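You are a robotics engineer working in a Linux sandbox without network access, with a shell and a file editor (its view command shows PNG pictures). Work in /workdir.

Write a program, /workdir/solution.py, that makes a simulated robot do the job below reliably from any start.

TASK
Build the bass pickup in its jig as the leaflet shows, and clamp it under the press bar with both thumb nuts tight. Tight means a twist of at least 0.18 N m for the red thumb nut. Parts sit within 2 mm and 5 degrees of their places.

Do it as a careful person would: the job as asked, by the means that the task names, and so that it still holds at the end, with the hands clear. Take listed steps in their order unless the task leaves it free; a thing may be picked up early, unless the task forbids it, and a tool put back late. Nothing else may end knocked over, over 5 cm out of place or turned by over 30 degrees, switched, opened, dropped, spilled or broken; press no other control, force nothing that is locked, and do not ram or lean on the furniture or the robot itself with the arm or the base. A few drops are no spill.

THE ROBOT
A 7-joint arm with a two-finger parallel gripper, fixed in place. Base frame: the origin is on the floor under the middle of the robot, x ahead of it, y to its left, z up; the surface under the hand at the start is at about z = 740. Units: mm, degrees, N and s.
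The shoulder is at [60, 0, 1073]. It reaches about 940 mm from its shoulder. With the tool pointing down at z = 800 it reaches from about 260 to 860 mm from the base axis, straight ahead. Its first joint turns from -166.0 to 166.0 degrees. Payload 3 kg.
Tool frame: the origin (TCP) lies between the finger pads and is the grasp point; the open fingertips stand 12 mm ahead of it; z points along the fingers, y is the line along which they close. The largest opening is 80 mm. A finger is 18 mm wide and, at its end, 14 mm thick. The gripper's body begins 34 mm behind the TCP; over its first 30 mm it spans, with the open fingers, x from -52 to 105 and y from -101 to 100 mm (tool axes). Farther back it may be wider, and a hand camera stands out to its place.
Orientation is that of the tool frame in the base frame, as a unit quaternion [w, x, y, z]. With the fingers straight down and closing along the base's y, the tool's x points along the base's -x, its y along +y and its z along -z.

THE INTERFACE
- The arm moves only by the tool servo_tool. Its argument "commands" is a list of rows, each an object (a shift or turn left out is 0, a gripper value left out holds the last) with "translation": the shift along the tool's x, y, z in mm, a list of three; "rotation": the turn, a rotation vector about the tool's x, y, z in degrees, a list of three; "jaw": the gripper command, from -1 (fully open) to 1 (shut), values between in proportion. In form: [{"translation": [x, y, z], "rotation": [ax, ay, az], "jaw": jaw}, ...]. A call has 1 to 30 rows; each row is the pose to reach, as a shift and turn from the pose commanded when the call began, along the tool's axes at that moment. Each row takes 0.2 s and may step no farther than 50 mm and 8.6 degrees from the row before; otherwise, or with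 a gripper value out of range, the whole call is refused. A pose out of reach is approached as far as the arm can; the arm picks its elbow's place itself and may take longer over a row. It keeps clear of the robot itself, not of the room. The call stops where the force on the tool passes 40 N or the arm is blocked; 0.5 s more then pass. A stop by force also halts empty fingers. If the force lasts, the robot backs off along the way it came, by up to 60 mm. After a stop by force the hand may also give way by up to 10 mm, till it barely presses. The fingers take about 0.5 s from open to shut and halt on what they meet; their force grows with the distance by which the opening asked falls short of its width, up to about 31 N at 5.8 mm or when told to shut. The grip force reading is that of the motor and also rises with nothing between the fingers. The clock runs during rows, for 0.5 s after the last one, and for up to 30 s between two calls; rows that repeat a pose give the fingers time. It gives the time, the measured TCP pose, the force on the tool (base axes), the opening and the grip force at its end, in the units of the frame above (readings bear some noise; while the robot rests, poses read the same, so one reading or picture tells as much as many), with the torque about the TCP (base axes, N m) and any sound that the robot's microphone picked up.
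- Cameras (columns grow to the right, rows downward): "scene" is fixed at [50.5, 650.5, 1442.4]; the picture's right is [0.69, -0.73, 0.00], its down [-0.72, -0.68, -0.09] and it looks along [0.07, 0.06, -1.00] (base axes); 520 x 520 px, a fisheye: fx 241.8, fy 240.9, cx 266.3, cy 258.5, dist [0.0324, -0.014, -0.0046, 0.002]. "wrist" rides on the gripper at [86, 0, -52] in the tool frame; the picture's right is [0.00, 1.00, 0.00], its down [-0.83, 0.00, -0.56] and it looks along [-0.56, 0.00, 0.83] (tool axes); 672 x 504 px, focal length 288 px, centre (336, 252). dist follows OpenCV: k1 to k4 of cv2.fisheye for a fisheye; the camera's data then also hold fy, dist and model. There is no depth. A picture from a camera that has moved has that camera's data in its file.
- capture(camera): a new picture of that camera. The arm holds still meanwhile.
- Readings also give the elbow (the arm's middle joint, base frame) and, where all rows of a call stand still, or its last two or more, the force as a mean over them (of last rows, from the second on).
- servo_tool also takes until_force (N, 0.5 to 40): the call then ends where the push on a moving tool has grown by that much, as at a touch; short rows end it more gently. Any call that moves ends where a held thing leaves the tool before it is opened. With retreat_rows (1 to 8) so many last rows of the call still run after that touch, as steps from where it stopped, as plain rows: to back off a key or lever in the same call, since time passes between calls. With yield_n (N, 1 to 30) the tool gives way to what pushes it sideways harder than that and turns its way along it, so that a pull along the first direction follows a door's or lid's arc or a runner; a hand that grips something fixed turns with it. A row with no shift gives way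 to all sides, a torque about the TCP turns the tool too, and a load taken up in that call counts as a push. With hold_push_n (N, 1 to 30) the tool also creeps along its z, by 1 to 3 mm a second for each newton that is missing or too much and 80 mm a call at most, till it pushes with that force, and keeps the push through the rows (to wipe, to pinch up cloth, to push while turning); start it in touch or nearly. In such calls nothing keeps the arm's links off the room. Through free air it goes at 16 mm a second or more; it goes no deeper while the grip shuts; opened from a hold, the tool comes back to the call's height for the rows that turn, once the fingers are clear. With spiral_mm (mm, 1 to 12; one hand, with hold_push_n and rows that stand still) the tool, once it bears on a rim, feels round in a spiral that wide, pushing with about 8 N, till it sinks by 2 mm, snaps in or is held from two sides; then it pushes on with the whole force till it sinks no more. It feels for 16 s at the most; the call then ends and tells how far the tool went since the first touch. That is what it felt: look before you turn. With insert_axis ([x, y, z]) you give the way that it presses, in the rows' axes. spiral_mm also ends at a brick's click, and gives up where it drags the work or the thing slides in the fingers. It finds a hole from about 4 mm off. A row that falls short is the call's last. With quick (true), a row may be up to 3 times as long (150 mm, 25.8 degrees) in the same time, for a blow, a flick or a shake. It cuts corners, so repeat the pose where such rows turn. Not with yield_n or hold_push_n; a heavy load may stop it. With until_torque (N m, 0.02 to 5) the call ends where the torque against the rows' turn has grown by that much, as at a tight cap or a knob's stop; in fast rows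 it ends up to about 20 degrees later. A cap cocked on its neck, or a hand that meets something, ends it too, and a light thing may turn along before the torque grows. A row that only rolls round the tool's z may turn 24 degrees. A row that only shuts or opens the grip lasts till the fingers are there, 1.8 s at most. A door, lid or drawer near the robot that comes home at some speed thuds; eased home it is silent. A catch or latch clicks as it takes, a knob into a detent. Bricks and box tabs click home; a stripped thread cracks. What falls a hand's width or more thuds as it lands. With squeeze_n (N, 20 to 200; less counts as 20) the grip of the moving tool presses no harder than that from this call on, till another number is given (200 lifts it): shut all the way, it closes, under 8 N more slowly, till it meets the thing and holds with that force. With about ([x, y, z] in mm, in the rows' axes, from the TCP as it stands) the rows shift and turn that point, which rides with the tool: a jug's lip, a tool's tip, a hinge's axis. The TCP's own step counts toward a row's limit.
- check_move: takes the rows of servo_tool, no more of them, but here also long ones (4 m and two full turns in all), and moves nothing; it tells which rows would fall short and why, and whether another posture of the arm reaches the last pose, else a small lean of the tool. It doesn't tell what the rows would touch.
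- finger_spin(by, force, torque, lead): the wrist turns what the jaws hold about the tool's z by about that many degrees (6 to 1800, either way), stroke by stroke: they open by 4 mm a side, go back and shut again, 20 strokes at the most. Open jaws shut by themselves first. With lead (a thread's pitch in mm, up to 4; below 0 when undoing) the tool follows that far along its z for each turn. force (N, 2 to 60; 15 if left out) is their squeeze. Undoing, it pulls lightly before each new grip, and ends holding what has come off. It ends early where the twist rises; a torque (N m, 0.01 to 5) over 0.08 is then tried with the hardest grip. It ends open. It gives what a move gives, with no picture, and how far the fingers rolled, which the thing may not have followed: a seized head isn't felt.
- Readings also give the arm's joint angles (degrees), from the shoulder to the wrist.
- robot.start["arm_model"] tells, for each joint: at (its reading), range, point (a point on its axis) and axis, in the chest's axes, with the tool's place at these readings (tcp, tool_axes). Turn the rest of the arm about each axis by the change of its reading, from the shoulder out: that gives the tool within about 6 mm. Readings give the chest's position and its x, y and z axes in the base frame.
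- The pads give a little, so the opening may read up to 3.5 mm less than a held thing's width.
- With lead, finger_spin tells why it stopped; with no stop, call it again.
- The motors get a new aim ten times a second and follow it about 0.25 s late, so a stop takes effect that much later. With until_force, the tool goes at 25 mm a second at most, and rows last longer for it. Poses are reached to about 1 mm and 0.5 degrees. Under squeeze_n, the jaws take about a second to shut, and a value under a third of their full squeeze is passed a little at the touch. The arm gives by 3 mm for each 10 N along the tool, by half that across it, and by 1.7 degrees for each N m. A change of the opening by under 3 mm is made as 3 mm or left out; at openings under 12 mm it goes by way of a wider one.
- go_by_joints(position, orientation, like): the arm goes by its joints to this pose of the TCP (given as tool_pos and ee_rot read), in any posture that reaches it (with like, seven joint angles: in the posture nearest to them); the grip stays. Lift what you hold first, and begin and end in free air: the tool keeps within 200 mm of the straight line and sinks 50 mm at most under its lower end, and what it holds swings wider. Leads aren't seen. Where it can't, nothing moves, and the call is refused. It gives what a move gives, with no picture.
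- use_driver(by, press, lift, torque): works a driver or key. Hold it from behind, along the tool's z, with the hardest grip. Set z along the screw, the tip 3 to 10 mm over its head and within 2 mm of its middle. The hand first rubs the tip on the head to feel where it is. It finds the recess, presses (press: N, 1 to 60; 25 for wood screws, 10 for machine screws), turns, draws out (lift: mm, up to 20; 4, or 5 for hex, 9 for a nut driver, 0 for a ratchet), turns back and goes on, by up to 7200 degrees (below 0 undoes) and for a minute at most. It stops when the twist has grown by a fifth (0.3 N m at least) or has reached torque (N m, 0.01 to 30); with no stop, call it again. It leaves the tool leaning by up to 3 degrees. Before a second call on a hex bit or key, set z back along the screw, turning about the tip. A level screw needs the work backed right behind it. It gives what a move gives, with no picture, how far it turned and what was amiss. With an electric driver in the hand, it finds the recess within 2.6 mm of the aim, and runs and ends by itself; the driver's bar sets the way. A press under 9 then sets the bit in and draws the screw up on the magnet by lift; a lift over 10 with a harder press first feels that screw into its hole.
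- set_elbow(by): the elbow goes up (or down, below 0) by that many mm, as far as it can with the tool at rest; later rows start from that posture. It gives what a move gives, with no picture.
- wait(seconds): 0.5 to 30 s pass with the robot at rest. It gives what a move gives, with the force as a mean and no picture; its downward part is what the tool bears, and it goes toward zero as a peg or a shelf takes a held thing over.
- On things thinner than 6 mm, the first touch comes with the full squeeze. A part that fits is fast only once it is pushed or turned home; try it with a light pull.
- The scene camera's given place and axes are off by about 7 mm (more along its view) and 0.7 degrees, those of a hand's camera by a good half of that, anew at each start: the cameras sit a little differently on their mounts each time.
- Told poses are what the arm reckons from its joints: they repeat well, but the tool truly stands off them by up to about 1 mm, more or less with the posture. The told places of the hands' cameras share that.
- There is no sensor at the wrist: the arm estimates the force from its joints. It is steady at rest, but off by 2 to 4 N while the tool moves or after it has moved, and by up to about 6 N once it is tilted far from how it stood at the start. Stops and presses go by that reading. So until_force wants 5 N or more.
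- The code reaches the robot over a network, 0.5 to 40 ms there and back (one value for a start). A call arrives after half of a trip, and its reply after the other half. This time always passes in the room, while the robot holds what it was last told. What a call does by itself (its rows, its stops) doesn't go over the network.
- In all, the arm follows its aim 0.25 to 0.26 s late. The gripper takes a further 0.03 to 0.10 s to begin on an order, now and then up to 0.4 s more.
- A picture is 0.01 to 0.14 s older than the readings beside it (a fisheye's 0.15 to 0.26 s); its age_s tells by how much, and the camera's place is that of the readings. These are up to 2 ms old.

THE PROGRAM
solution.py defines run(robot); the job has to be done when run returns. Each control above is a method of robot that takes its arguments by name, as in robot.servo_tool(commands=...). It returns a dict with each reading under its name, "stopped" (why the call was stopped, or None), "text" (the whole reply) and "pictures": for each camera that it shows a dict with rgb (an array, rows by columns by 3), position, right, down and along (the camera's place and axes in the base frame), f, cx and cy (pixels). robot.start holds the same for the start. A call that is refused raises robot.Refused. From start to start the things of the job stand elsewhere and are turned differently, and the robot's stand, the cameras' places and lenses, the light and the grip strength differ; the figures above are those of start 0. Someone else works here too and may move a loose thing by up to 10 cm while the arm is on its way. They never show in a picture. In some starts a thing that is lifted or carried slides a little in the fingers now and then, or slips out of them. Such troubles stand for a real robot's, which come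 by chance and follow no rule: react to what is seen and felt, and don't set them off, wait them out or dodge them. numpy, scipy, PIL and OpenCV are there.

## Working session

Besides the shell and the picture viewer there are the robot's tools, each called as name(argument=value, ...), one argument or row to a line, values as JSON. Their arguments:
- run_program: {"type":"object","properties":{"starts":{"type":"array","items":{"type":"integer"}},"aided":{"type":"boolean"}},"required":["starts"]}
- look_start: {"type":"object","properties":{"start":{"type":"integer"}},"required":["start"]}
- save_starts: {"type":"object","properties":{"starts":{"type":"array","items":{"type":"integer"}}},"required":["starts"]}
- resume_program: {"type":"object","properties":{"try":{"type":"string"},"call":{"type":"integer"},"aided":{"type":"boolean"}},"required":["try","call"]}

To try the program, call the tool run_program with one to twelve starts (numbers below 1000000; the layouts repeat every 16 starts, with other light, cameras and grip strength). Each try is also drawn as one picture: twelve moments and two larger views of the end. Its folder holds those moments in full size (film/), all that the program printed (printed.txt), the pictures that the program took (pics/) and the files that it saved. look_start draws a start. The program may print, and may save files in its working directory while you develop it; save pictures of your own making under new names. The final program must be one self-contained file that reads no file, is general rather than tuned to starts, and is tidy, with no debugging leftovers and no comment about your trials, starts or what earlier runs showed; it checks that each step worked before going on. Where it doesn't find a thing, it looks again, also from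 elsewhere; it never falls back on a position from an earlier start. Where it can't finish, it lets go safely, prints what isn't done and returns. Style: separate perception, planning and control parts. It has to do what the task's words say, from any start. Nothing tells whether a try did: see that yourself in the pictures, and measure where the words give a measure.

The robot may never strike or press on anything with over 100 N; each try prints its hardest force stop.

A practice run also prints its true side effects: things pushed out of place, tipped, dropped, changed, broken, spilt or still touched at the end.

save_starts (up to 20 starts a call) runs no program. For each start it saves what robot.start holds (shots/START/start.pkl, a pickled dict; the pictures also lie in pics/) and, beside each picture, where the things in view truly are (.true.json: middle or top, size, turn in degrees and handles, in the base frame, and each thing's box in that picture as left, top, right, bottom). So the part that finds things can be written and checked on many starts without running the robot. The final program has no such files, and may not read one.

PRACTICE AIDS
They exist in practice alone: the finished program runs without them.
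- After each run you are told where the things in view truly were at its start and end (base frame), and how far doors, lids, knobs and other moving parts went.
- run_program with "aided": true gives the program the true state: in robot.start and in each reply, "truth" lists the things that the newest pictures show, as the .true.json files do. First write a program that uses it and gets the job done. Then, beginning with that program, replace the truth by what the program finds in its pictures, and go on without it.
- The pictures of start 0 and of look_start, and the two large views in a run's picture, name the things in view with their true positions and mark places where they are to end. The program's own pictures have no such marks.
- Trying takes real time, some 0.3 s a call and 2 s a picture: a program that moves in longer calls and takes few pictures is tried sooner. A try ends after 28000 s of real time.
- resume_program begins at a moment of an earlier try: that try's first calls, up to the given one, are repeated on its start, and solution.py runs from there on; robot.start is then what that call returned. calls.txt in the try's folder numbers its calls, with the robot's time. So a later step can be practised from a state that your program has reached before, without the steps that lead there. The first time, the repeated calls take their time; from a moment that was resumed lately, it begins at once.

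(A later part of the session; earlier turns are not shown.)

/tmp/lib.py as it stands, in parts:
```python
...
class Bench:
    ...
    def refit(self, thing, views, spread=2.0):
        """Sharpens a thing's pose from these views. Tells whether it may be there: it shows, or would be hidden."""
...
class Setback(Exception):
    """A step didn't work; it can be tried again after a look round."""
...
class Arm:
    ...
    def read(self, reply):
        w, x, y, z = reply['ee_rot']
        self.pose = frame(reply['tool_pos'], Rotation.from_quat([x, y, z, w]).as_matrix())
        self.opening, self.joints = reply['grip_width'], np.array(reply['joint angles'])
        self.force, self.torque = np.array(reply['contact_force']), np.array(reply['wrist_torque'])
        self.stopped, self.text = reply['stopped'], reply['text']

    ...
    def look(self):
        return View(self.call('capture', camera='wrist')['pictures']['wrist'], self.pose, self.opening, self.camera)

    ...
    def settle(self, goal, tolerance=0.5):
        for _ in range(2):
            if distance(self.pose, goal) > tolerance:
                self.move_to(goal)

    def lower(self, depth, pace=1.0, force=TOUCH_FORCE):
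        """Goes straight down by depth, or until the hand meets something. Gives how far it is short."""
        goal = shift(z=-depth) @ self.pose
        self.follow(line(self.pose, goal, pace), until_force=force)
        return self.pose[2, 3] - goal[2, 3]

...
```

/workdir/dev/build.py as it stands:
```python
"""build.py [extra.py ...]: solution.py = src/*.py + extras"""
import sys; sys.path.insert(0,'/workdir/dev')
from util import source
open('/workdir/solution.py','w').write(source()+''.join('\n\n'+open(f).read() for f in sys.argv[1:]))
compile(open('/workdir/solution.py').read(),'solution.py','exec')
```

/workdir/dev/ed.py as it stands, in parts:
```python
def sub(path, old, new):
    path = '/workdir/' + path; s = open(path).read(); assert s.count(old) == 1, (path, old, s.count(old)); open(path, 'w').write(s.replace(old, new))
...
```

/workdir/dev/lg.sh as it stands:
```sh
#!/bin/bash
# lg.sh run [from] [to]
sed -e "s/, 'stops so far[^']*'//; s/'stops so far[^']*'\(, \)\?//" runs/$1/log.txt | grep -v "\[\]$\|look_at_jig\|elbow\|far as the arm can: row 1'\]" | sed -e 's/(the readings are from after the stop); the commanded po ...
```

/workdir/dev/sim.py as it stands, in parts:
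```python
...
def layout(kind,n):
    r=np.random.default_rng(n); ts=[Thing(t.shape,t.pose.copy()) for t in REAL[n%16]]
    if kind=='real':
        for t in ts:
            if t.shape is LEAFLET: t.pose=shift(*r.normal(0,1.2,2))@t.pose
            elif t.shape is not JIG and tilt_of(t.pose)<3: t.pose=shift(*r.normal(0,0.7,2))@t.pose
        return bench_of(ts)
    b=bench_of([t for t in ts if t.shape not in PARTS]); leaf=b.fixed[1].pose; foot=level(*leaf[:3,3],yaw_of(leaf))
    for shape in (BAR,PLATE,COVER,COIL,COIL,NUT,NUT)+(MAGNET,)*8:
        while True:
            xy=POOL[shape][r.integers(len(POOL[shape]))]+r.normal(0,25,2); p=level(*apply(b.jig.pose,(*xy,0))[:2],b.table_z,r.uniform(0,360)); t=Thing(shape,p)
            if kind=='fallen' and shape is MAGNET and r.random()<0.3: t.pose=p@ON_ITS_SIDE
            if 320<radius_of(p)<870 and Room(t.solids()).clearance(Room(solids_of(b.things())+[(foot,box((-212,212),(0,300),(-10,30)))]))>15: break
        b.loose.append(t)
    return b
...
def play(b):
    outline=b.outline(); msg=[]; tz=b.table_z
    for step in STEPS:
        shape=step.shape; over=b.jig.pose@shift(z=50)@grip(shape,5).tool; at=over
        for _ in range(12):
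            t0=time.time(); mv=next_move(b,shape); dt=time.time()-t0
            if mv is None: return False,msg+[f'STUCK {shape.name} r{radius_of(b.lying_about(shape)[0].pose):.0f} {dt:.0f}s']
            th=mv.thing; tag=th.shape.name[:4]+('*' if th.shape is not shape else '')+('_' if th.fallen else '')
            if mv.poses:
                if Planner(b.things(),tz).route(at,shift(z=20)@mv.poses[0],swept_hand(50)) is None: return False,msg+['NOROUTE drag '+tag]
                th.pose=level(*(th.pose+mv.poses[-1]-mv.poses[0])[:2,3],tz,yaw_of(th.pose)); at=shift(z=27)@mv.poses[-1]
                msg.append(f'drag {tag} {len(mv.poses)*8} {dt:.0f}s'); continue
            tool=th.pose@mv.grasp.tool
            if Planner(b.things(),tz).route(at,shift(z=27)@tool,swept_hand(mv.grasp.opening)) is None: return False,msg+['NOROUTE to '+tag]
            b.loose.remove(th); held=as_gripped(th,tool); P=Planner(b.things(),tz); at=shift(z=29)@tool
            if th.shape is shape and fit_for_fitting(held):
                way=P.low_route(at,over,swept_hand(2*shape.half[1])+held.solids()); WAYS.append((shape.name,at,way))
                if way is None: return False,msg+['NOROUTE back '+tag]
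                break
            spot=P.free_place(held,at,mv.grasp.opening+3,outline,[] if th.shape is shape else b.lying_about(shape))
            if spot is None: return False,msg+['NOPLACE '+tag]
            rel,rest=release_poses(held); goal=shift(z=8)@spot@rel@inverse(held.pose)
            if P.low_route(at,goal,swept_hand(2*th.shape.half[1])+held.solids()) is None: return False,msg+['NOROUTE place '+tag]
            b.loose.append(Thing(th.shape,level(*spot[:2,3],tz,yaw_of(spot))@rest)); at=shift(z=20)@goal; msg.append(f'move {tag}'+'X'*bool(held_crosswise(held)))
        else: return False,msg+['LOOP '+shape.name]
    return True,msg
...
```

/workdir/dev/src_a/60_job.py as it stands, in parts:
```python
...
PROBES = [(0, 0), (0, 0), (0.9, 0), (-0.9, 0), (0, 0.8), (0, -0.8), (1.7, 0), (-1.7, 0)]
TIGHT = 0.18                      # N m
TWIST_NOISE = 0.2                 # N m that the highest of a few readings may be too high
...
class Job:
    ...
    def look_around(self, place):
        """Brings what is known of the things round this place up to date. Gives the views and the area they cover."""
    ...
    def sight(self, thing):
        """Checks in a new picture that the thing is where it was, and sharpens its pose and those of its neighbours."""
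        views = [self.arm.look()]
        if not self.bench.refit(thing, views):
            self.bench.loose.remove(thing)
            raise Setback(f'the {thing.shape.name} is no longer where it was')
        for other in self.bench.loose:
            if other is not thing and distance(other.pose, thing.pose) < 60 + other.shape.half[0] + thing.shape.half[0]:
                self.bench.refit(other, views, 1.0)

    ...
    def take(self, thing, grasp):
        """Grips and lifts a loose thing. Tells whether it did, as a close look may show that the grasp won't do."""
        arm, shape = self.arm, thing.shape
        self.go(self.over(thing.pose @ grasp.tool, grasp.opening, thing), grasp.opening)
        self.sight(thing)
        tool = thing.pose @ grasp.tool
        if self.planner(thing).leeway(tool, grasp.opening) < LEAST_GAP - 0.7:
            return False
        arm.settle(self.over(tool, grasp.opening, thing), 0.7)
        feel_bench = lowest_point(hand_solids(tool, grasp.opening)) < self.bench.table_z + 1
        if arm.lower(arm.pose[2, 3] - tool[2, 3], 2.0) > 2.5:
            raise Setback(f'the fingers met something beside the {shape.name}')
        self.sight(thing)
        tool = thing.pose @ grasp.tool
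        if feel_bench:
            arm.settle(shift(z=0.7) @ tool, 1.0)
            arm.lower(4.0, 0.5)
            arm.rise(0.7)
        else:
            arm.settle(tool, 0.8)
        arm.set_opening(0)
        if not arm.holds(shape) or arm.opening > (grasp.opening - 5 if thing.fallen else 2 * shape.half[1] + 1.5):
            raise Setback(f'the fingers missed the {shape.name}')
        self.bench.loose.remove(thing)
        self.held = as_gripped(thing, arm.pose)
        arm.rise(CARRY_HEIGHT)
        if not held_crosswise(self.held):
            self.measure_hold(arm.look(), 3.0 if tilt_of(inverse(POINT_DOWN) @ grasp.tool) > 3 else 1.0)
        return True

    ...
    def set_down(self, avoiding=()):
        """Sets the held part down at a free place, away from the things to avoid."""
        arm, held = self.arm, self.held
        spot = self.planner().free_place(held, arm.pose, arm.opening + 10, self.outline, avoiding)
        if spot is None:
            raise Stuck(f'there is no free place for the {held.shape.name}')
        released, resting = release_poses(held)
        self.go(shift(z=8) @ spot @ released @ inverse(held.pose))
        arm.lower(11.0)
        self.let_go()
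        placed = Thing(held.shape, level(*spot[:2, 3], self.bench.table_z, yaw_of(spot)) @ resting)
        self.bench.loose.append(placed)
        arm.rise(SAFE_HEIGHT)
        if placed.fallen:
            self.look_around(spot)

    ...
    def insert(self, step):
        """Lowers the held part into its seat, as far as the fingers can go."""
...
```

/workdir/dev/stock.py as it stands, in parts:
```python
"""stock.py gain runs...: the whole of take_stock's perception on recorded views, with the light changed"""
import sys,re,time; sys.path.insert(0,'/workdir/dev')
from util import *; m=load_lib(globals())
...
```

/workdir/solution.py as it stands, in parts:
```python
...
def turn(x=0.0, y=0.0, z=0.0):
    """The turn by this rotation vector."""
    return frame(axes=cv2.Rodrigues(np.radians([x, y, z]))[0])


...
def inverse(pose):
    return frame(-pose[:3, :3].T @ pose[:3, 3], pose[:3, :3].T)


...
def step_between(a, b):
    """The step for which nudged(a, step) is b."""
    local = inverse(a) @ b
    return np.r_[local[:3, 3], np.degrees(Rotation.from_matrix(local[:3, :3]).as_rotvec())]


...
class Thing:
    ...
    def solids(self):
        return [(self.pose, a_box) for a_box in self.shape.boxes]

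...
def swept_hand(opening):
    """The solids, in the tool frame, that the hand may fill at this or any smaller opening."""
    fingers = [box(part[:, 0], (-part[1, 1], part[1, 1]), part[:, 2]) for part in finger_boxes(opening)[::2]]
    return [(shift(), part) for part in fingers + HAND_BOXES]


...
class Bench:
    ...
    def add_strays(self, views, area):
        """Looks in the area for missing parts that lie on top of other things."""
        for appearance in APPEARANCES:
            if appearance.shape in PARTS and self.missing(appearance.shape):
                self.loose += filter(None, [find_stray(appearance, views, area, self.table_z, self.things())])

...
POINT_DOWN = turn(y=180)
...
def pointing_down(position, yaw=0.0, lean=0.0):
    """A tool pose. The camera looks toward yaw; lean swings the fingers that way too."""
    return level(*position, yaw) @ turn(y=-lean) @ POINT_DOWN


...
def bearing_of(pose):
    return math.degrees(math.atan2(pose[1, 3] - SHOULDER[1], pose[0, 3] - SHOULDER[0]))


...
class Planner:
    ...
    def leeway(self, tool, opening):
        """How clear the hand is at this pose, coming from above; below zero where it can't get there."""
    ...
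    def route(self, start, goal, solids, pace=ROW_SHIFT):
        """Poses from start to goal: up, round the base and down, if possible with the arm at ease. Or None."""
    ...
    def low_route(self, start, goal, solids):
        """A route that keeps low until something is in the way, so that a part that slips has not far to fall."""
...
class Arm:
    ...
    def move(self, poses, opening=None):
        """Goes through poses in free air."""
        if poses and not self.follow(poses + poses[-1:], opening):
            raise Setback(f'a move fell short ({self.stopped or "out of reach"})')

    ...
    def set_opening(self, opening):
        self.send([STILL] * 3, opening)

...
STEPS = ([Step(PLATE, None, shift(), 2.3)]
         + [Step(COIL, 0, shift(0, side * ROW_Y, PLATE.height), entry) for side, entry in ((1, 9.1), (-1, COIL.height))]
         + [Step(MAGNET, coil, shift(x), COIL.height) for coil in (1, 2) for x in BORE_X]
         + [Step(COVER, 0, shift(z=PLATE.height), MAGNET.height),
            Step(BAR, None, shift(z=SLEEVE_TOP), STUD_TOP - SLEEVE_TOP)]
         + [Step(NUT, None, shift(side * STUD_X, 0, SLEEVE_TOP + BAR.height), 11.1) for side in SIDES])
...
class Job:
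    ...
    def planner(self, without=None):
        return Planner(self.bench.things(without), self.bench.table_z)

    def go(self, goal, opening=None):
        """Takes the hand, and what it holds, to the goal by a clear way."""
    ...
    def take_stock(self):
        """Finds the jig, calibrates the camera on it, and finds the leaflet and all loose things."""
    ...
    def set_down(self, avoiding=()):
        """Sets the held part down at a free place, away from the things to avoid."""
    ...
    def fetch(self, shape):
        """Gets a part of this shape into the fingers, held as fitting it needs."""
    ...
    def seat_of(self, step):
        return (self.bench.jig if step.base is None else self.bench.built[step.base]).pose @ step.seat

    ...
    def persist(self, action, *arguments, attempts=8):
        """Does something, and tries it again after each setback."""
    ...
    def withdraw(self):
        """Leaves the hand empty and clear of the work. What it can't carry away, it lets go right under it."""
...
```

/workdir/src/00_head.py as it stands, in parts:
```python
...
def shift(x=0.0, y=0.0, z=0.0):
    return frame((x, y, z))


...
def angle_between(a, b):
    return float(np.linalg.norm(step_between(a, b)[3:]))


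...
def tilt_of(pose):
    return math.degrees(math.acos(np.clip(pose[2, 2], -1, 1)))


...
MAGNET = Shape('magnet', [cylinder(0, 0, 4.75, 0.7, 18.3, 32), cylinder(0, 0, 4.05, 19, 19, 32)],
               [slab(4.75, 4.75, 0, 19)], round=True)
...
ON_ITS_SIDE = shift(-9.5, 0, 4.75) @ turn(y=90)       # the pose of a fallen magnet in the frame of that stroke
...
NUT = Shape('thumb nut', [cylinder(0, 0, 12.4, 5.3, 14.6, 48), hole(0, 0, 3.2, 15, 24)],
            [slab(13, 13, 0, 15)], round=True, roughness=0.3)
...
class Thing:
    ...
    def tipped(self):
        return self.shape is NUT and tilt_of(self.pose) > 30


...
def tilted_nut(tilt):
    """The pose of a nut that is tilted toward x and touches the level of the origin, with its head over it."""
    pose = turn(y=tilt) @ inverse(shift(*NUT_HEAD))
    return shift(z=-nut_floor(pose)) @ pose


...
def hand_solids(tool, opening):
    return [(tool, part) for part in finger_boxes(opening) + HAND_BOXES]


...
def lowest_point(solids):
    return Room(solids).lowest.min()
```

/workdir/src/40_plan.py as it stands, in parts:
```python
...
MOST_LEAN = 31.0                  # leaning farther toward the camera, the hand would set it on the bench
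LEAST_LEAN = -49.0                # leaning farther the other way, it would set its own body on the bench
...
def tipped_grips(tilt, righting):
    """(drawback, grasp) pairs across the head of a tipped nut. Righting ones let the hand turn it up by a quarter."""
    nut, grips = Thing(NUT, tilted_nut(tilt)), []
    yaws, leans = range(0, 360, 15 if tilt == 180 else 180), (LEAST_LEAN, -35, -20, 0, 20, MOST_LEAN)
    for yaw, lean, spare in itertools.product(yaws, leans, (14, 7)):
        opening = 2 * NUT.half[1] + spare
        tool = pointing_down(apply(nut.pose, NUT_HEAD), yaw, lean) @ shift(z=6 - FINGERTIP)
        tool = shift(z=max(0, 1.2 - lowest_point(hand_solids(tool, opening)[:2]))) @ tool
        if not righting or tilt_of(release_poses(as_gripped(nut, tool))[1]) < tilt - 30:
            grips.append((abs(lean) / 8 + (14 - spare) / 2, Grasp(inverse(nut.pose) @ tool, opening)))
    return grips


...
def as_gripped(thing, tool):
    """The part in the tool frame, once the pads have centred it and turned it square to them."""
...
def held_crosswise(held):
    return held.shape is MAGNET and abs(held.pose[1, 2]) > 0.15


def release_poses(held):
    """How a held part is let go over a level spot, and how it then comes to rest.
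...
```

```bash
cd /workdir && (timeout 550 python3 dev/t45.py runs/022_* runs/024_start11* > /tmp/a.txt 2>&1 &) ; timeout 550 python3 dev/t45.py runs/027_* runs/029_* | cut -c1-150; sleep 5; cat /tmp/a.txt | cut -c1-150; (timeout 250 python3 dev/t44.py runs/022_* runs/024_* | tail -2 > /tmp/a.txt 2>&1 &) ; timeout 250 python3 dev/t44.py runs/027_* runs/029_* | tail -2; sleep 5; cat /tmp/a.txt
```

```text
027_start122  5s real ['3:0.88/0.66', '3:0.86/0.71'] fake 31 0.18
027_start123  5s real ['3:0.90/0.78', '3:0.90/0.70', '3:0.89/0.70'] fake 32 0.19
027_start124  4s real ['3:0.87/0.78', '3:0.87/0.85', '3:0.87/0.86'] fake 23 0.16
027_start125  4s real ['3:0.90/0.66', '3:0.87/0.62'] fake 27 0.25
027_start126  2s real ['3:0.88/0.70', '3:0.90/0.71'] fake 10 0.23
027_start127  4s real ['3:0.88/0.65', '3:0.67/0.54', '3:0.88/0.71'] fake 27 0.19
027_start128  4s real ['3:0.90/0.75', '3:0.87/0.62'] fake 23 0.19
027_start129  5s real ['3:0.89/0.81', '3:0.87/0.73'] fake 31 0.19
027_start130  3s real ['3:0.88/0.67', '3:0.89/0.62'] fake 20 0.18
027_start131  3s real ['3:0.87/0.80', '3:0.88/0.62'] fake 19 0.2
027_start132  2s real ['3:0.88/0.82', '3:0.88/0.82', '3:0.88/0.69', '3:0.88/0.69'] fake 9 0.21
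027_start133  2s real ['3:0.90/0.71', '3:0.61/0.56'] fake 8 0.35
029_start123  6s real ['3:0.91/0.69', '3:0.89/0.78', '3:0.91/0.69', '3:0.90/0.69', '3:0.90/0.70'] fake 32 0.19
029_start134  2s real ['3:0.89/0.64', '3:0.89/0.69'] fake 15 0.22
029_start135  1s real ['3:0.84/0.67', '3:0.89/0.68', '3:0.84/0.67'] fake 3 0.25
029_start136  3s real ['3:0.86/0.65', '3:0.87/0.80'] fake 19 0.18
029_start137  3s real ['3:0.90/0.86', '3:0.88/0.63'] fake 18 0.2
029_start138  6s real ['3:0.88/0.66', '3:0.88/0.71', '3:0.88/0.71'] fake 36 0.18
029_start139  4s real ['3:0.74/0.60', '3:0.82/0.78', '3:0.74/0.60', '3:0.74/0.60'] fake 25 0.16
029_start140  5s real ['3:0.88/0.77', '3:0.89/0.84', '3:0.88/0.76'] fake 29 0.2
029_start141  4s real ['3:0.87/0.68', '3:0.82/0.63'] fake 27 0.27
029_start142  2s real ['3:0.90/0.68', '3:0.90/0.71'] fake 10 0.22
029_start143  4s real ['3:0.88/0.65', '3:0.89/0.73'] fake 29 0.2
029_start144  4s real ['3:0.87/0.77', '3:0.71/0.55', '3:0.43/0.40'] fake 24 0.2
022_start100  2s real ['3:0.89/0.80', '3:0.90/0.70'] fake 12 0.9
022_start101  2s real ['3:0.84/0.66', '3:0.62/0.58', '3:0.62/0.57'] fake 8 0.25
022_start102  2s real ['3:0.89/0.66', '3:0.89/0.70'] fake 14 0.18
022_start103  1s real ['3:0.86/0.71', '3:0.85/0.68'] fake 4 0.39
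022_start104  4s real ['3:0.86/0.75', '3:0.88/0.80', '3:0.83/0.63', '3:0.87/0.74'] fake 19 0.24
022_start105  3s real ['3:0.87/0.86', '3:0.91/0.65', '3:0.90/0.65'] fake 18 0.2
022_start106  8s real ['3:0.89/0.65', '3:0.90/0.86', '3:0.90/0.85'] fake 48 0.26
022_start107  4s real ['3:0.80/0.76', '3:0.80/0.66'] fake 26 0.16
022_start108  3s real ['3:0.87/0.78', '3:0.87/0.85'] fake 23 0.15
022_start109  4s real ['3:0.90/0.67', '3:0.90/0.69'] fake 27 0.25
022_start110  2s real ['3:0.85/0.68', '3:0.87/0.69'] fake 10 0.22
022_start111  5s real ['3:0.89/0.64', '3:0.87/0.70', '3:0.88/0.66', '3:0.88/0.69'] fake 28 0.2
024_start112  3s real ['3:0.89/0.76', '3:0.87/0.63', '3:0.85/0.70'] fake 20 0.17
024_start113  5s real ['3:0.88/0.73', '3:0.88/0.79', '3:0.88/0.73', '3:0.88/0.79'] fake 26 0.4
024_start114  4s real ['3:0.87/0.66', '3:0.87/0.61', '3:0.87/0.61'] fake 23 0.28
024_start115  3s real ['3:0.87/0.80', '3:0.88/0.62'] fake 18 0.18
024_start116  2s real ['3:0.87/0.84', '3:0.88/0.84', '3:0.89/0.70'] fake 11 0.29
024_start117  2s real ['3:0.90/0.72', '3:0.89/0.71'] fake 8 0.89
024_start118  2s real ['3:0.88/0.64', '3:0.86/0.68'] fake 14 0.21
024_start119  1s real ['3:0.87/0.71', '3:0.88/0.70'] fake 3 0.23
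0 54 upright [0.73 0.87 0.9  0.92] margin [-0.28 -0.06 -0.04 -0.03]
1 54 upright [0.31 0.44 0.88 0.91] margin [-0.25 -0.12 -0.03 -0.01]
0 49 upright [0.28 0.87 0.9  0.92] margin [-0.21 -0.05 -0.04 -0.03]
1 49 upright [0.17 0.42 0.87 0.9 ] margin [-0.17 -0.11 -0.04 -0.  ]
```

```bash
cd /workdir && cat > /tmp/e4.py <<'EOF'
import sys; sys.path.insert(0,'/workdir/dev')
from ed import *
sub('src/40_plan.py', '''max(0, 1.2 - lowest_point(hand_solids(tool, opening)[:2]))''', '''max(0, 0.8 - lowest_point(hand_solids(tool, opening)[:2]))''')
sub('src/40_plan.py', '''(LEAST_LEAN, -35, -20, 0, 20, MOST_LEAN)''', '''(LEAST_LEAN, -20, 0, 20, MOST_LEAN)''')
sub('src/40_plan.py', '''tilt_of(release_poses(as_gripped(nut, tool))[1]) < tilt - 30''', '''tilt_of(release_poses(as_gripped(nut, tool))[1]) < tilt - 45''')
sub('src/00_head.py', '''return self.shape is NUT and tilt_of(self.pose) > 30''', '''return self.shape is NUT and tilt_of(self.pose) > 80''')
sub('src/60_job.py', '''        views = [self.arm.look()]
        if not self.bench.refit(thing, views):
            self.bench.loose.remove(thing)
            raise Setback(f'the {thing.shape.name} is no longer where it was')
''', '''        views, before = [self.arm.look()], thing.pose
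        if not self.bench.refit(thing, views) or angle_between(before, thing.pose) > 45:
            self.bench.loose.remove(thing)
            raise Setback(f'the {thing.shape.name} no longer lies as it did')
''')
sub('src/60_job.py', '''        if arm.lower(arm.pose[2, 3] - tool[2, 3], 2.0) > 2.5:''', '''        if arm.lower(arm.pose[2, 3] - tool[2, 3] - feel_bench * LAST_STRETCH, 2.0) > 2.5:''')
sub('src/60_job.py', '''            arm.settle(shift(z=0.7) @ tool, 1.0)
            arm.lower(4.0, 0.5)
''', '''            arm.settle(shift(z=LAST_STRETCH) @ tool, 1.0)
            arm.lower(LAST_STRETCH + 3.3, 0.5)
''')
sub('src/60_job.py', '''        if not held_crosswise(self.held):
            self.measure_hold''', '''        if not (thing.tipped or held_crosswise(self.held)):
            self.measure_hold''')
sub('src/60_job.py', '''        if placed.fallen:
            self.look_around(spot)''', '''        if placed.fallen or placed.shape is NUT and tilt_of(released) > 5:
            self.look_around(spot)''')
sub('src/60_job.py', '''TIGHT = 0.18 ''', '''LAST_STRETCH = 1.5                # fingers that are to end right over the bench feel their way down so far
TIGHT = 0.18 ''')
EOF
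python3 /tmp/e4.py && awk 'length>120{print FILENAME": "FNR}' src/*.py; sed -n '/^def tipped_grips/,/^def upright/p;/^def release_poses/,/^def fit_for/p' src/40_plan.py; python3 - <<'EOF'
s=open('/workdir/dev/sim.py').read()
if 'tipped' not in s:
    s=s.replace("            if kind=='fallen' and shape is MAGNET and r.random()<0.3: t.pose=p@ON_ITS_SIDE\n","            if kind=='fallen' and shape is MAGNET and r.random()<0.3: t.pose=p@ON_ITS_SIDE\n            if kind=='tipped' and shape is NUT: t.pose=p@tilted_nut(r.choice([90,180]))\n")
    s=s.replace("('_' if th.fallen else '')","('_' if th.fallen else f'{tilt_of(th.pose):.0f}' if th.tipped else '')")
    open('/workdir/dev/sim.py','w').write(s)
EOF
(timeout 560 python3 dev/sim.py tipped 0 20 > /tmp/a.txt 2>&1 &); timeout 560 python3 dev/sim.py tipped 20 40 | cut -c1-250; sleep 10; cut -c1-250 /tmp/a.txt
```

```text
def tipped_grips(tilt, righting):
    """(drawback, grasp) pairs across the head of a tipped nut. Righting ones let the hand turn it up by a quarter."""
    nut, grips = Thing(NUT, tilted_nut(tilt)), []
    yaws, leans = range(0, 360, 15 if tilt == 180 else 180), (LEAST_LEAN, -20, 0, 20, MOST_LEAN)
    for yaw, lean, spare in itertools.product(yaws, leans, (14, 7)):
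        opening = 2 * NUT.half[1] + spare
        tool = pointing_down(apply(nut.pose, NUT_HEAD), yaw, lean) @ shift(z=6 - FINGERTIP)
        tool = shift(z=max(0, 0.8 - lowest_point(hand_solids(tool, opening)[:2]))) @ tool
        if not righting or tilt_of(release_poses(as_gripped(nut, tool))[1]) < tilt - 45:
            grips.append((abs(lean) / 8 + (14 - spare) / 2, Grasp(inverse(nut.pose) @ tool, opening)))
    return grips


def upright_grips(thing, table_z):
def release_poses(held):
    """How a held part is let go over a level spot, and how it then comes to rest.

    A part that is a little aslant settles by itself. Where the hand can't lean far enough to stand it up, a magnet is
    laid down, and a nut is set on its rim or else on its head.
    """
    lean = math.degrees(math.atan2(held.pose[2, 0], -held.pose[2, 2]))
    if held.shape is NUT:
        for tilt in (0, 90, -90, 180):
            beyond = wrap(lean - tilt) - np.clip(wrap(lean - tilt), LEAST_LEAN, MOST_LEAN)
            if abs(beyond) < 15:
                return tilted_nut(tilt + beyond), turn(z=180 * (tilt < 0)) @ tilted_nut(abs(tilt))
    beyond, aslant = lean % 360 - MOST_LEAN, shift()
    if held.shape is MAGNET and 15 < beyond < 120 or held_crosswise(held):
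        return ON_ITS_SIDE, ON_ITS_SIDE
    if held.shape is MAGNET and 0 < beyond <= 15:
        aslant = turn(y=beyond)
    if held.shape is PLATE:
        aslant = turn(x=-math.degrees(math.asin(held.pose[1, 2])))
    return shift(z=-lowest_point(Thing(held.shape, aslant).solids())) @ aslant, shift()


def fit_for_fitting(held):
Traceback (most recent call last):
  File "/workdir/dev/sim.py", line 7, in <module>
    for run in sorted(glob.glob('runs/*/bench.pkl')): REAL[int(run.split('start')[1].split('/')[0])%16]=[Thing(S[n],p) for n,p in pickle.load(open(run,'rb'))]
                                                                                                                           ^^^
ValueError: too many values to unpack (expected 2)Traceback (most recent call last):
  File "/workdir/dev/sim.py", line 7, in <module>
    for run in sorted(glob.glob('runs/*/bench.pkl')): REAL[int(run.split('start')[1].split('/')[0])%16]=[Thing(S[n],p) for n,p in pickle.load(open(run,'rb'))]
                                                                                                                           ^^^
ValueError: too many values to unpack (expected 2)
```

```bash
cd /workdir && sed -i "s#for run in sorted(glob.glob('runs/\*/bench.pkl')):#for run in sorted(r for r in glob.glob('runs/*/bench.pkl') if r < 'runs/04'):#" dev/sim.py && (timeout 560 python3 dev/sim.py tipped 0 20 > /tmp/a.txt 2>&1 &); cd /workdir; timeout 560 python3 dev/sim.py tipped 20 40 | cut -c1-250; sleep 10; cut -c1-250 /tmp/a.txt
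```

```text
20 4 ok  6s move magn; move magn; drag cove 72 2s; move thum180; move thum90; move thum180; move thum90
21 5 ok  5s move coil; move magn; move magn; move magn; move thum90; move thum90; move thum90
22 6 ok  5s move coil; move magn; move cove; move thum90; move thum90; move thum90
23 7 ok  4s move coil; move magn; move cove; move thum180; move thum90; move thum90; move thum90
24 8 ok  8s drag coil 24 4s; move coil; move thum180; move thum90; move thum90; move thum90
25 9 ok  4s move coil; move magn; move cove; move thum180; move thum90; move thum90; move thum90
26 10 ok  6s move thum180; move thum90; move thum180; move thum180; move thum90
27 11 ok  3s move base; move thum90; move thum90; move thum90
28 12 ok  3s drag base 32 0s; move thum90; move thum180; move thum90
29 13 ok  5s move coil; move magn; move cove; drag pres 40 1s; move thum180; move thum90; move thum90
30 14 ok  5s drag base 88 1s; move coil; move magn; move thum180; move thum90; move thum90; move thum90
31 15 ok  4s move magn; move thum180; move thum90; move thum180; move thum90
32 0 ok  5s move coil; move thum90; move thum180; move thum180; move thum90
33 1 ok  4s move cove; move thum180; move thum90; move thum90
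34 2 ok  4s move base; move thum90; move thum90; move thum90; move thum90
35 3 ok  3s move coil; move coil; move pres; move thum180; move thum90; move thum180; move thum90
36 4 ok  7s drag coil 32 3s; move coil; move magn; move thum90; move thum90; move thum90
37 5 BAD 6s move magn; move magn; move magn; move thum180; move thum180; move thum90; STUCK thumb nut r635 0s
38 6 ok  18s drag coil 56 13s; move coil; move magn; move cove; move thum90; move thum90; move thum90
39 7 ok  5s move magn; move pres; move thum90; move thum180; move thum90
0 0 ok  5s move coil; move cove; move pres; move thum90; move thum90; move thum90
1 1 ok  4s move magn; move thum180; move thum90; move thum90; move thum90
2 2 ok  4s move thum90; move thum90; move thum90
3 3 ok  4s move coil; move magn; move pres; move thum180; move thum90; move thum90
4 4 ok  4s move coil; move thum90; move thum90; move thum90
5 5 ok  6s move coil; move coil; move magn; move magn; move thum180; move thum90; move thum180; move thum90
6 6 BAD 4s move cove; move pres; move thum90; STUCK thumb nut r730 0s
7 7 BAD 5s move coil; move magn; move magn; move magn; move magn; move cove; move thum90; move thum90; STUCK thumb nut r830 0s
8 8 ok  4s move coil; move magn; move pres; move thum90; move thum90; move thum90
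9 9 ok  4s move cove; move thum180; move thum90; move thum90; move thum90
10 10 ok  4s move thum180; move thum90; move thum90; move thum90
11 11 ok  4s move thum180; move thum90; move thum90; move thum90
12 12 ok  4s drag base 56 1s; move thum180; move thum90; move thum180; move thum90
13 13 ok  4s move thum180; move thum90; move thum90
14 14 ok  5s move magn; move magn; move magn; move thum180; move thum90; move thum90; move thum90
15 15 ok  4s move pres; move thum180; move thum90; move thum90
16 0 ok  5s move coil; move thum180; move thum90; move thum180; move thum90
17 1 ok  4s move coil; move coil; move pres; move thum180; move thum90; move thum90; move thum90
18 2 ok  4s move coil; move thum90; move thum90; move thum90
19 3 ok  4s drag base 56 1s; move coil; move cove; move thum180; move thum90; move thum180; move thum90
```

```bash
cd /workdir && cat > dev/x13.py <<'EOF'
# practice only: drops a nut again and again, so that it lands in all ways, and fetches it anew
def _nuts(robot, near):
    ts = [t for t in robot.capture(camera='wrist').get('truth', []) if 'nut' in t['name']]
    return [(t['tilt'], t['centre']) for t in sorted(ts, key=lambda t: math.dist(t['centre'][:2], near[:2]))][:1]
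def _run(robot):
    job = Job(robot); arm = job.arm; job.take_stock(); bench = job.bench
    rng = np.random.default_rng(int(arm.look().image.sum()) % 100000); count = [0]
    _take = job.take
    def take(thing, grasp):
        tilt = round(tilt_of(thing.pose)); r = _take(thing, grasp)
        print('  took', thing.shape.name, 'believed tilt', tilt, thing.pose[:2, 3].round(), 'lean', round(tilt_of(arm.pose @ POINT_DOWN)), r, flush=True)
        return r
    job.take = take
    def cycle():
        while job.mishaps: bench.add_strays(*job.mishaps.pop())
        job.fetch(NUT)
        print('fetched; truth', _nuts(robot, arm.pose[:3, 3]), flush=True)
        if count[0] >= 5: job.set_down(); return
        count[0] += 1
        goal = job.seat_of(STEPS[-1]) @ shift(z=20) @ inverse(job.held.pose)
        poses = job.planner().low_route(arm.pose, goal, swept_hand(arm.opening) + job.held.solids())
        i = int(rng.integers(max(1, len(poses) // 2))); arm.move(poses[:i + 1])
        for _ in range(50):
            p = arm.pose @ shift(); q = shift(z=rng.uniform(10, 30)) @ pointing_down(p[:3, 3], bearing_of(p) + rng.uniform(-60, 150), rng.uniform(-65, -45))
            if job.planner().leeway(q, 40) > 8 and job.planner().route(p, q, swept_hand(30) + job.held.solids()): break
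        job.go(q)
        swing = [q @ turn(y=-k * 7.0) for k in range(1, 4)] if rng.random() < 0.5 else [q @ shift(x=-12 * k, z=-10 * k) for k in range(1, 4)]
        rows = [{'translation': s[:3].tolist(), 'rotation': s[3:].tolist(), 'jaw': 0.0} for s in (step_between(arm.pose, t) for t in swing)]
        if min(job.planner().leeway(t, 40) for t in swing) < 5: rows = [{'jaw': 0.0}] * 3
        arm.read(robot.servo_tool(commands=rows)); arm.set_opening(0)
        print('dropped', _nuts(robot, arm.pose[:3, 3]), flush=True)
        raise Setback('practice drop')
    try: job.persist(cycle, attempts=14)
    except Stuck as s: print('STUCK', s)
    job.withdraw()
EOF
python3 dev/build.py dev/dbg.py dev/x13.py && tail -c 600 solution.py
```

```text
e(1, 4)] if rng.random() < 0.5 else [q @ shift(x=-12 * k, z=-10 * k) for k in range(1, 4)]
        rows = [{'translation': s[:3].tolist(), 'rotation': s[3:].tolist(), 'jaw': 0.0} for s in (step_between(arm.pose, t) for t in swing)]
        if min(job.planner().leeway(t, 40) for t in swing) < 5: rows = [{'jaw': 0.0}] * 3
        arm.read(robot.servo_tool(commands=rows)); arm.set_opening(0)
        print('dropped', _nuts(robot, arm.pose[:3, 3]), flush=True)
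        raise Setback('practice drop')
    try: job.persist(cycle, attempts=14)
    except Stuck as s: print('STUCK', s)
    job.withdraw()
```

run_program(
  starts=[170,174,163,168],
  aided=true,
)

```text
start 170: the program ran to its end; ended at 668 s after 368 calls; force stops 0; side effects: bp nut0 on the floor; picture: runs/047_start170/film.png
truly, at the start (base frame, mm): brass baseplate middle [714.0, 425.0, 746.0], turned -30.0 degrees; wound coil middle [697.0, 304.0, 747.0], turned -174.0 degrees; wound coil middle [732.0, 233.0, 747.0], turned -38.0 degrees; rod magnet middle [741.0, -103.0, 749.0], turned 27.0 degrees; rod magnet middle [633.0, -244.0, 749.0], turned 23.0 degrees; rod magnet middle [559.0, 138.0, 749.0], turned -42.0 degrees; rod magnet middle [674.0, -44.0, 749.0], turned 55.0 degrees; rod magnet middle [472.0, 178.0, 749.0], turned -48.0 degrees; rod magnet middle [544.0, 24.0, 749.0], turned 139.0 degrees; rod magnet middle [406.0, -103.0, 749.0], turned 67.0 degrees; pickup cover shell middle [570.0, 434.0, 748.0], turned -143.0 degrees; press bar middle [810.0, -241.0, 746.0], turned -9.0 degrees; red thumb nut middle [446.0, -282.0, 747.0], turned 177.0 degrees; red thumb nut middle [750.0, 10.0, 747.0], turned -13.0 degrees; plate rest middle [585.0, 300.0, 745.0], turned -90.0 degrees; magnet holder middle [610.0, -125.0, 748.0], turned -90.0 degrees
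truly, at the end (base frame, mm): rod magnet middle [633.0, -244.0, 749.0], turned 23.0 degrees; rod magnet middle [406.0, -103.0, 749.0], turned 67.0 degrees; pickup cover shell middle [570.0, 434.0, 748.0], turned -143.0 degrees; press bar middle [810.0, -241.0, 746.0], turned -9.0 degrees; red thumb nut middle [580.0, -263.0, 753.0], turned -144.0 degrees; magnet holder middle [610.0, -125.0, 748.0], turned -90.0 degrees
  took thumb nut believed tilt 0 [750.  10.] lean 0 True
fetched; truth [(0, [750.0, 10.0, 776.0])]
dropped [(180, [765.0, -134.0, 747.0])]
Trying again: practice drop.
  took thumb nut believed tilt 180 [ 767. -132.] lean 31 True
Trying again: the thumb nut no longer lies as it did.
  took thumb nut believed tilt 90 [ 583. -276.] lean 31 False
  took thumb nut believed tilt 0 [ 446. -281.] lean 0 True
fetched; truth [(0, [446.0, -282.0, 777.0])]
dropped [(90, [580.0, -266.0, 753.0])]
Trying again: practice drop.
  took thumb nut believed tilt 90 [ 584. -272.] lean 0 True
Trying again: the thumb nut no longer lies as it did.
Trying again: the thumb nut no longer lies as it did.
Trying again: the thumb nut no longer lies as it did.
Trying again: the thumb nut no longer lies as it did.
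Trying again: the thumb nut no longer lies as it did.
Trying again: the thumb nut no longer lies as it did.
Trying again: the thumb nut no longer lies as it did.
Trying again: the thumb nut no longer lies as it did.
Trying again: the thumb nut no longer lies as it did.
Trying again: the thumb nut no longer lies as it did.
STUCK the thumb nut no longer lies as it did
real time 555 s, 364 calls, 121 pictures

start 174: the program ran to its end; ended at 546 s after 306 calls; force stops 0; side effects: none; picture: runs/047_start174/film.png
truly, at the start (base frame, mm): brass baseplate middle [266.0, 463.0, 752.0], turned -117.0 degrees; wound coil middle [393.0, 680.0, 747.0], turned -38.0 degrees; wound coil middle [410.0, 447.0, 747.0], turned 27.0 degrees; rod magnet middle [724.0, 373.0, 749.0], turned -51.0 degrees; rod magnet middle [729.0, 266.0, 749.0], turned -24.0 degrees; rod magnet middle [759.0, 422.0, 749.0], turned 173.0 degrees; rod magnet middle [797.0, 313.0, 749.0], turned 131.0 degrees; pickup cover shell middle [277.0, 771.0, 748.0], turned 114.0 degrees; press bar middle [576.0, 271.0, 746.0], turned -27.0 degrees; red thumb nut middle [520.0, 399.0, 747.0], turned -38.0 degrees; red thumb nut middle [856.0, 389.0, 747.0], turned -5.0 degrees
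truly, at the end (base frame, mm): brass baseplate middle [266.0, 463.0, 752.0], turned -117.0 degrees; wound coil middle [393.0, 680.0, 747.0], turned -38.0 degrees; wound coil middle [410.0, 447.0, 747.0], turned 27.0 degrees; rod magnet middle [499.0, 647.0, 749.0], turned 105.0 degrees; rod magnet middle [421.0, 531.0, 749.0], turned 173.0 degrees; rod magnet middle [561.0, 622.0, 749.0], turned -168.0 degrees; rod magnet middle [444.0, 415.0, 749.0], turned 78.0 degrees; pickup cover shell middle [277.0, 771.0, 748.0], turned 114.0 degrees; press bar middle [576.0, 271.0, 746.0], turned -27.0 degrees; red thumb nut middle [380.0, 360.0, 747.0], turned 87.0 degrees; plate rest middle [264.0, 530.0, 745.0], turned -13.0 degrees; magnet holder middle [661.0, 343.0, 748.0], turned -45.0 degrees
  took thumb nut believed tilt 0 [520. 399.] lean 0 True
fetched; truth [(0, [520.0, 399.0, 776.0])]
dropped [(0, [597.0, 318.0, 747.0])]
Trying again: practice drop.
  took thumb nut believed tilt 0 [597. 318.] lean 0 True
fetched; truth [(0, [597.0, 318.0, 776.0])]
dropped [(0, [495.0, 428.0, 747.0])]
Trying again: practice drop.
  took thumb nut believed tilt 0 [495. 428.] lean 0 True
fetched; truth [(0, [495.0, 428.0, 776.0])]
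dropped [(0, [856.0, 389.0, 747.0])]
Trying again: practice drop.
  took thumb nut believed tilt 0 [856. 388.] lean 35 True
  took thumb nut believed tilt 0 [701. 421.] lean 0 True
fetched; truth []
dropped []
Trying again: practice drop.
  took thumb nut believed tilt 180 [765. 373.] lean 31 True
  took thumb nut believed tilt 90 [348. 386.] lean 31 True
  took thumb nut believed tilt 0 [357. 382.] lean 0 True
fetched; truth []
dropped [(180, [424.0, 331.0, 747.0])]
Trying again: practice drop.
  took thumb nut believed tilt 180 [424. 331.] lean 31 True
  took thumb nut believed tilt 90 [367. 366.] lean 31 True
  took thumb nut believed tilt 0 [383. 359.] lean 0 True
fetched; truth []
real time 662 s, 295 calls, 92 pictures

start 163: the program ran to its end; ended at 933 s after 504 calls; force stops 0; side effects: none; picture: runs/047_start163/film.png
truly, at the start (base frame, mm): brass baseplate middle [457.0, 257.0, 746.0], turned -97.0 degrees; wound coil middle [712.0, 493.0, 747.0], turned -90.0 degrees; wound coil middle [444.0, 512.0, 747.0], turned -110.0 degrees; rod magnet middle [905.0, 88.0, 749.0], turned -153.0 degrees; rod magnet middle [751.0, 394.0, 749.0], turned 77.0 degrees; rod magnet middle [724.0, 292.0, 749.0], turned 79.0 degrees; rod magnet middle [492.0, 175.0, 749.0], turned -50.0 degrees; rod magnet middle [599.0, 189.0, 749.0], turned -31.0 degrees; rod magnet middle [788.0, 42.0, 749.0], turned -4.0 degrees; rod magnet middle [773.0, 281.0, 749.0], turned 111.0 degrees; rod magnet middle [592.0, 417.0, 749.0], turned 165.0 degrees; pickup cover shell middle [567.0, 636.0, 748.0], turned 155.0 degrees; press bar middle [718.0, 65.0, 746.0], turned -104.0 degrees; red thumb nut middle [648.0, -89.0, 747.0], turned 119.0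 degrees; red thumb nut middle [475.0, 77.0, 747.0], turned 46.0 degrees; magnet holder middle [610.0, 75.0, 748.0], turned -90.0 degrees
truly, at the end (base frame, mm): brass baseplate middle [457.0, 257.0, 746.0], turned -97.0 degrees; wound coil middle [712.0, 493.0, 747.0], turned -90.0 degrees; wound coil middle [444.0, 512.0, 747.0], turned -110.0 degrees; rod magnet middle [641.0, 499.0, 749.0], turned 79.0 degrees; rod magnet middle [461.0, 339.0, 749.0], turned -52.0 degrees; rod magnet middle [501.0, 340.0, 749.0], turned -31.0 degrees; rod magnet middle [660.0, 460.0, 749.0], turned -19.0 degrees; rod magnet middle [460.0, 379.0, 749.0], turned 97.0 degrees; rod magnet middle [592.0, 417.0, 749.0], turned 165.0 degrees; pickup cover shell middle [567.0, 636.0, 748.0], turned 155.0 degrees; press bar middle [523.0, 402.0, 746.0], turned -60.0 degrees; red thumb nut middle [637.0, 137.0, 770.0], turned 90.0 degrees; red thumb nut middle [419.0, -391.0, 753.0], turned -100.0 degrees; magnet holder middle [610.0, 75.0, 748.0], turned -90.0 degrees; pickup leaflet middle [910.0, 372.0, 873.0], turned -88.0 degrees
  took thumb nut believed tilt 0 [475.  78.] lean 0 True
fetched; truth [(0, [475.0, 77.0, 776.0])]
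dropped [(180, [450.0, 40.0, 747.0])]
Trying again: practice drop.
  took thumb nut believed tilt 180 [450.  42.] lean 31 True
Trying again: the thumb nut no longer lies as it did.
  took thumb nut believed tilt 90 [425. 340.] lean 31 True
  took thumb nut believed tilt 0 [432. 344.] lean 0 True
fetched; truth [(0, [432.0, 343.0, 776.0])]
dropped [(180, [526.0, 271.0, 747.0])]
Trying again: practice drop.
  took thumb nut believed tilt 180 [527. 272.] lean 31 True
  took thumb nut believed tilt 90 [499. 355.] lean 31 True
  took thumb nut believed tilt 0 [498. 347.] lean 0 True
fetched; truth [(0, [498.0, 345.0, 776.0])]
dropped [(0, [648.0, -89.0, 747.0])]
Trying again: practice drop.
  took thumb nut believed tilt 0 [648. -89.] lean 0 True
fetched; truth [(0, [648.0, -90.0, 777.0])]
dropped [(40, [639.0, 128.0, 767.0])]
Trying again: practice drop.
Trying again: the fingers missed the thumb nut.
Trying again: the thumb nut no longer lies as it did.
  took magnet believed tilt 0 [599. 189.] lean 0 True
  took press bar believed tilt 0 [717.  66.] lean 0 True
  took magnet believed tilt 0 [491. 176.] lean 0 True
  took magnet believed tilt 0 [788.  43.] lean 0 True
  took magnet believed tilt 0 [723. 293.] lean 0 True
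  took magnet believed tilt 0 [772. 282.] lean 0 True
Trying again: the thumb nut is out of reach.
Trying again: the thumb nut is out of reach.
Trying again: the thumb nut is out of reach.
Trying again: the thumb nut is out of reach.
Trying again: the thumb nut is out of reach.
Trying again: the thumb nut is out of reach.
STUCK the thumb nut is out of reach
real time 784 s, 496 calls, 166 pictures

start 168: the program ran to its end; ended at 765 s after 429 calls; force stops 0; side effects: none; picture: runs/047_start168/film.png
truly, at the start (base frame, mm): brass baseplate middle [492.0, 286.0, 746.0], turned 14.0 degrees; wound coil middle [744.0, 399.0, 747.0], turned 98.0 degrees; wound coil middle [512.0, 464.0, 747.0], turned 152.0 degrees; rod magnet middle [526.0, 135.0, 749.0], turned 28.0 degrees; rod magnet middle [723.0, 251.0, 749.0], turned 98.0 degrees; rod magnet middle [517.0, -49.0, 749.0], turned 178.0 degrees; rod magnet middle [678.0, -34.0, 749.0], turned 158.0 degrees; rod magnet middle [603.0, -16.0, 749.0], turned -65.0 degrees; rod magnet middle [498.0, 370.0, 749.0], turned -165.0 degrees; rod magnet middle [511.0, 19.0, 749.0], turned 110.0 degrees; rod magnet middle [725.0, 189.0, 749.0], turned 41.0 degrees; pickup cover shell middle [466.0, 564.0, 748.0], turned 31.0 degrees; press bar middle [790.0, -79.0, 746.0], turned 87.0 degrees; red thumb nut middle [584.0, 235.0, 747.0], turned 124.0 degrees; red thumb nut middle [475.0, 113.0, 747.0], turned -9.0 degrees; magnet holder middle [610.0, 125.0, 748.0], turned -90.0 degrees
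truly, at the end (base frame, mm): brass baseplate middle [492.0, 286.0, 746.0], turned 14.0 degrees; wound coil middle [744.0, 399.0, 747.0], turned 98.0 degrees; wound coil middle [512.0, 464.0, 747.0], turned 152.0 degrees; rod magnet middle [499.0, 368.0, 749.0], turned -170.0 degrees; pickup cover shell middle [466.0, 564.0, 748.0], turned 31.0 degrees; press bar middle [790.0, -79.0, 746.0], turned 87.0 degrees; red thumb nut middle [441.0, 420.0, 747.0], turned -88.0 degrees; plate rest middle [585.0, 550.0, 745.0], turned -90.0 degrees; magnet holder middle [610.0, 125.0, 748.0], turned -90.0 degrees
  took thumb nut believed tilt 0 [584. 235.] lean 0 True
fetched; truth [(0, [584.0, 235.0, 776.0])]
dropped []
Trying again: practice drop.
  took thumb nut believed tilt 0 [475. 113.] lean 0 True
fetched; truth []
dropped []
Trying again: practice drop.
  took thumb nut believed tilt 180 [492. 168.] lean 49 True
Trying again: the thumb nut no longer lies as it did.
Trying again: the thumb nut no longer lies as it did.
  took thumb nut believed tilt 90 [445. 365.] lean 31 True
Trying again: the thumb nut no longer lies as it did.
  took thumb nut believed tilt 0 [512. 406.] lean 0 True
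fetched; truth [(0, [512.0, 406.0, 777.0])]
dropped [(180, [586.0, 256.0, 747.0])]
Trying again: practice drop.
Trying again: the thumb nut no longer lies as it did.
Trying again: the thumb nut no longer lies as it did.
  took thumb nut believed tilt 180 [587. 257.] lean 31 True
  took thumb nut believed tilt 90 [447. 406.] lean 31 True
  took thumb nut believed tilt 0 [459. 398.] lean 0 True
fetched; truth [(0, [459.0, 398.0, 776.0])]
dropped [(90, [495.0, 381.0, 753.0])]
Trying again: practice drop.
  took thumb nut believed tilt 90 [498. 374.] lean 0 True
  took thumb nut believed tilt 90 [468. 374.] lean 49 True
  took thumb nut believed tilt 0 [462. 380.] lean 0 True
fetched; truth [(0, [462.0, 380.0, 777.0])]
dropped [(180, [574.0, 316.0, 747.0])]
Trying again: practice drop.
  took thumb nut believed tilt 180 [578. 316.] lean 31 True
  took thumb nut believed tilt 0 [443. 411.] lean 0 True
fetched; truth [(0, [442.0, 410.0, 776.0])]
real time 665 s, 418 calls, 134 pictures
```

```bash
cd /workdir && W=230 dev/lg.sh 047_start170 | sed -n 8,90p
```

```text
recover() #70
look_around([702.3  20.3 825.9]) #73 -> [2]
take(thumb nut@[ 766.1 -134.4  754.7]/y180/t180, G[ 2.2 -2.2 -0.9] y135 t149 o33) #82
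lower(24.6, 2.0) #85 -> 0.18
lower(4.8, 0.50) #88
* t166 [ 764.4 -134.2  755.1] F [-1.6  0.   1.2] o 32.5 ["stopped in row 10: touch"] -> 2.8 -> True
set_down() #92
lower(11.0) #94 -> 1.8
look_around([ 580.  -260.   739.9]) #97 -> [2]
take(thumb nut@[ 583.5 -272.2  752.6]/y120/t90, G[-5.1 -0.  13.1] y180 t59 o40) #105
lower(29.1, 2.0) #110 -> -0.74
fit refit v40 thumb nut q0.44 s1.00 [-0.9  0.3  0.2  0.  -0.   0. ]
!! Setback('the thumb nut no longer lies as it did')
recover() #112
look_around([ 578.4 -262.9  757. ]) #115 -> [2]
take(thumb nut@[ 583.5 -272.6  752.6]/y118/t90, G[-5.1 -0.  13.1] y180 t59 o40) #124 -> False
take(thumb nut@[ 445.6 -281.7  739.8]/y0/t0, G[-0.  -0.  16.5] y30 t0 o40) #128
fit refit v46 thumb nut q0.89 s1.00 [ 0.5 -0.   0.   0.  -0.  -0. ]
lower(22.3, 2.0) #130 -> 0.31
fit refit v47 thumb nut q0.80 s1.00 [ 0.2  0.2  0.2  0.  -0.  -0. ]
fit fit_hold v48 thumb nut q0.83 s0.77 [ 0.1 -0.  -0.  -0.1  0.8  0. ] -> True
* t256 [ 583.7 -119.3  805.1] F [-0.2 -4.5 -0.3] o 0.0 ['heard: thud, thud']
recover() #139
look_around([ 583.7 -119.3  805.1]) #142 -> [2]
STRAY thumb nut [49, 50, 51, 52] None 1s
take(thumb nut@[ 583.2 -276.2  752.6]/y110/t90, G[-6.  0. 10.] y180 t90 o40) #152
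lower(24.9, 2.0) #156 -> 0.40 -> True
set_down() #160
lower(11.0) #161
* t296 [ 580.1 -259.7  758.1] F [ 0.6  0.  -0.8] o 25.6 ["stopped in row 11: touch"] -> 1.7
look_around([ 580.  -260.   739.9]) #164 -> [2]
take(thumb nut@[ 584.  -269.   752.6]/y126/t90, G[-5.1 -0.  13.1] y180 t59 o40) #173
lower(29.6, 2.0) #178 -> -0.24
fit refit v60 thumb nut q0.37 s1.00 [-0.4 -0.3  0.2 -0.   0.  -0. ]
!! Setback('the thumb nut no longer lies as it did')
recover() #180
look_around([ 577.5 -260.5  757.5]) #183 -> [2]
STRAY thumb nut [61, 62, 63, 64] None 0s
take(thumb nut@[ 583.9 -269.   752.6]/y126/t90, G[-5.1 -0.  13.1] y180 t59 o40) #192
lower(29.1, 2.0) #196 -> -0.24
fit refit v66 thumb nut q0.41 s1.00 [ 1.6  0.4 -0.5 -0.   0.  -0. ]
!! Setback('the thumb nut no longer lies as it did')
recover() #198
look_around([ 578.1 -260.6  757.5]) #201 -> [2]
STRAY thumb nut [67, 68, 69, 70] None 0s
take(thumb nut@[ 583.9 -268.9  752.6]/y126/t90, G[-5.1 -0.  13.1] y180 t59 o40) #210
lower(28.1, 2.0) #215 -> 0.46
fit refit v72 thumb nut q0.36 s1.00 [-0.1 -0.   0.3 -0.   0.  -0. ]
!! Setback('the thumb nut no longer lies as it did')
recover() #217
look_around([ 576.8 -259.5  758.2]) #220 -> [2]
STRAY thumb nut [73, 74, 75, 76] None 0s
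take(thumb nut@[ 583.4 -269.2  752.6]/y124/t90, G[-5.1 -0.  13.1] y180 t59 o40) #228
lower(27.9, 2.0) #233 -> 0.66
fit refit v78 thumb nut q0.38 s1.00 [-0.1  0.3  0.3  0.   0.  -0. ]
!! Setback('the thumb nut no longer lies as it did')
recover() #235
look_around([ 577.5 -259.9  758.4]) #238 -> [2]
STRAY thumb nut [79, 80, 81, 82] None 0s
take(thumb nut@[ 583.6 -268.6  752.6]/y124/t90, G[-5.1 -0.  13.1] y180 t59 o40) #247
lower(28.9, 2.0) #251 -> -0.34
fit refit v84 thumb nut q0.36 s1.00 [-0.4 -0.4  0.3 -0.  -0.   0. ]
!! Setback('the thumb nut no longer lies as it did')
recover() #253
look_around([ 578.2 -260.5  757.4]) #256 -> [2]
STRAY thumb nut [85, 86, 87, 88] None 0s
take(thumb nut@[ 583.5 -269.   752.6]/y124/t90, G[-5.1 -0.  13.1] y180 t59 o40) #265
lower(28.6, 2.0) #269 -> 0.56
fit refit v90 thumb nut q0.41 s1.00 [-0.7  0.   0.3 -0.  -0.  -0. ]
!! Setback('the thumb nut no longer lies as it did')
recover() #271
look_around([ 575.8 -260.   758.3]) #274 -> [2]
STRAY thumb nut [91, 92, 93, 94] None 0s
take(thumb nut@[ 584.2 -268.9  752.6]/y126/t90, G[-5.1 -0.  13.1] y180 t59 o40) #283
lower(29.3, 2.0) #287 -> -0.34
fit refit v96 thumb nut q0.38 s1.00 [-0.2 -0.1  0.2 -0.   0.  -0. ]
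!! Setback('the thumb nut no longer lies as it did')
recover() #289
look_around([ 577.4 -260.8  757.4]) #292 -> [2]
STRAY thumb nut [97, 98, 99, 100] None 0s
take(thumb nut@[ 583.7 -269.3  752.6]/y126/t90, G[-5.1 -0.  13.1] y180 t59 o40) #300
lower(29.3, 2.0) #305 -> -0.84
fit refit v102 thumb nut q0.33 s1.00 [-0.   0.2  0.3 -0.  -0.  -0. ]
```

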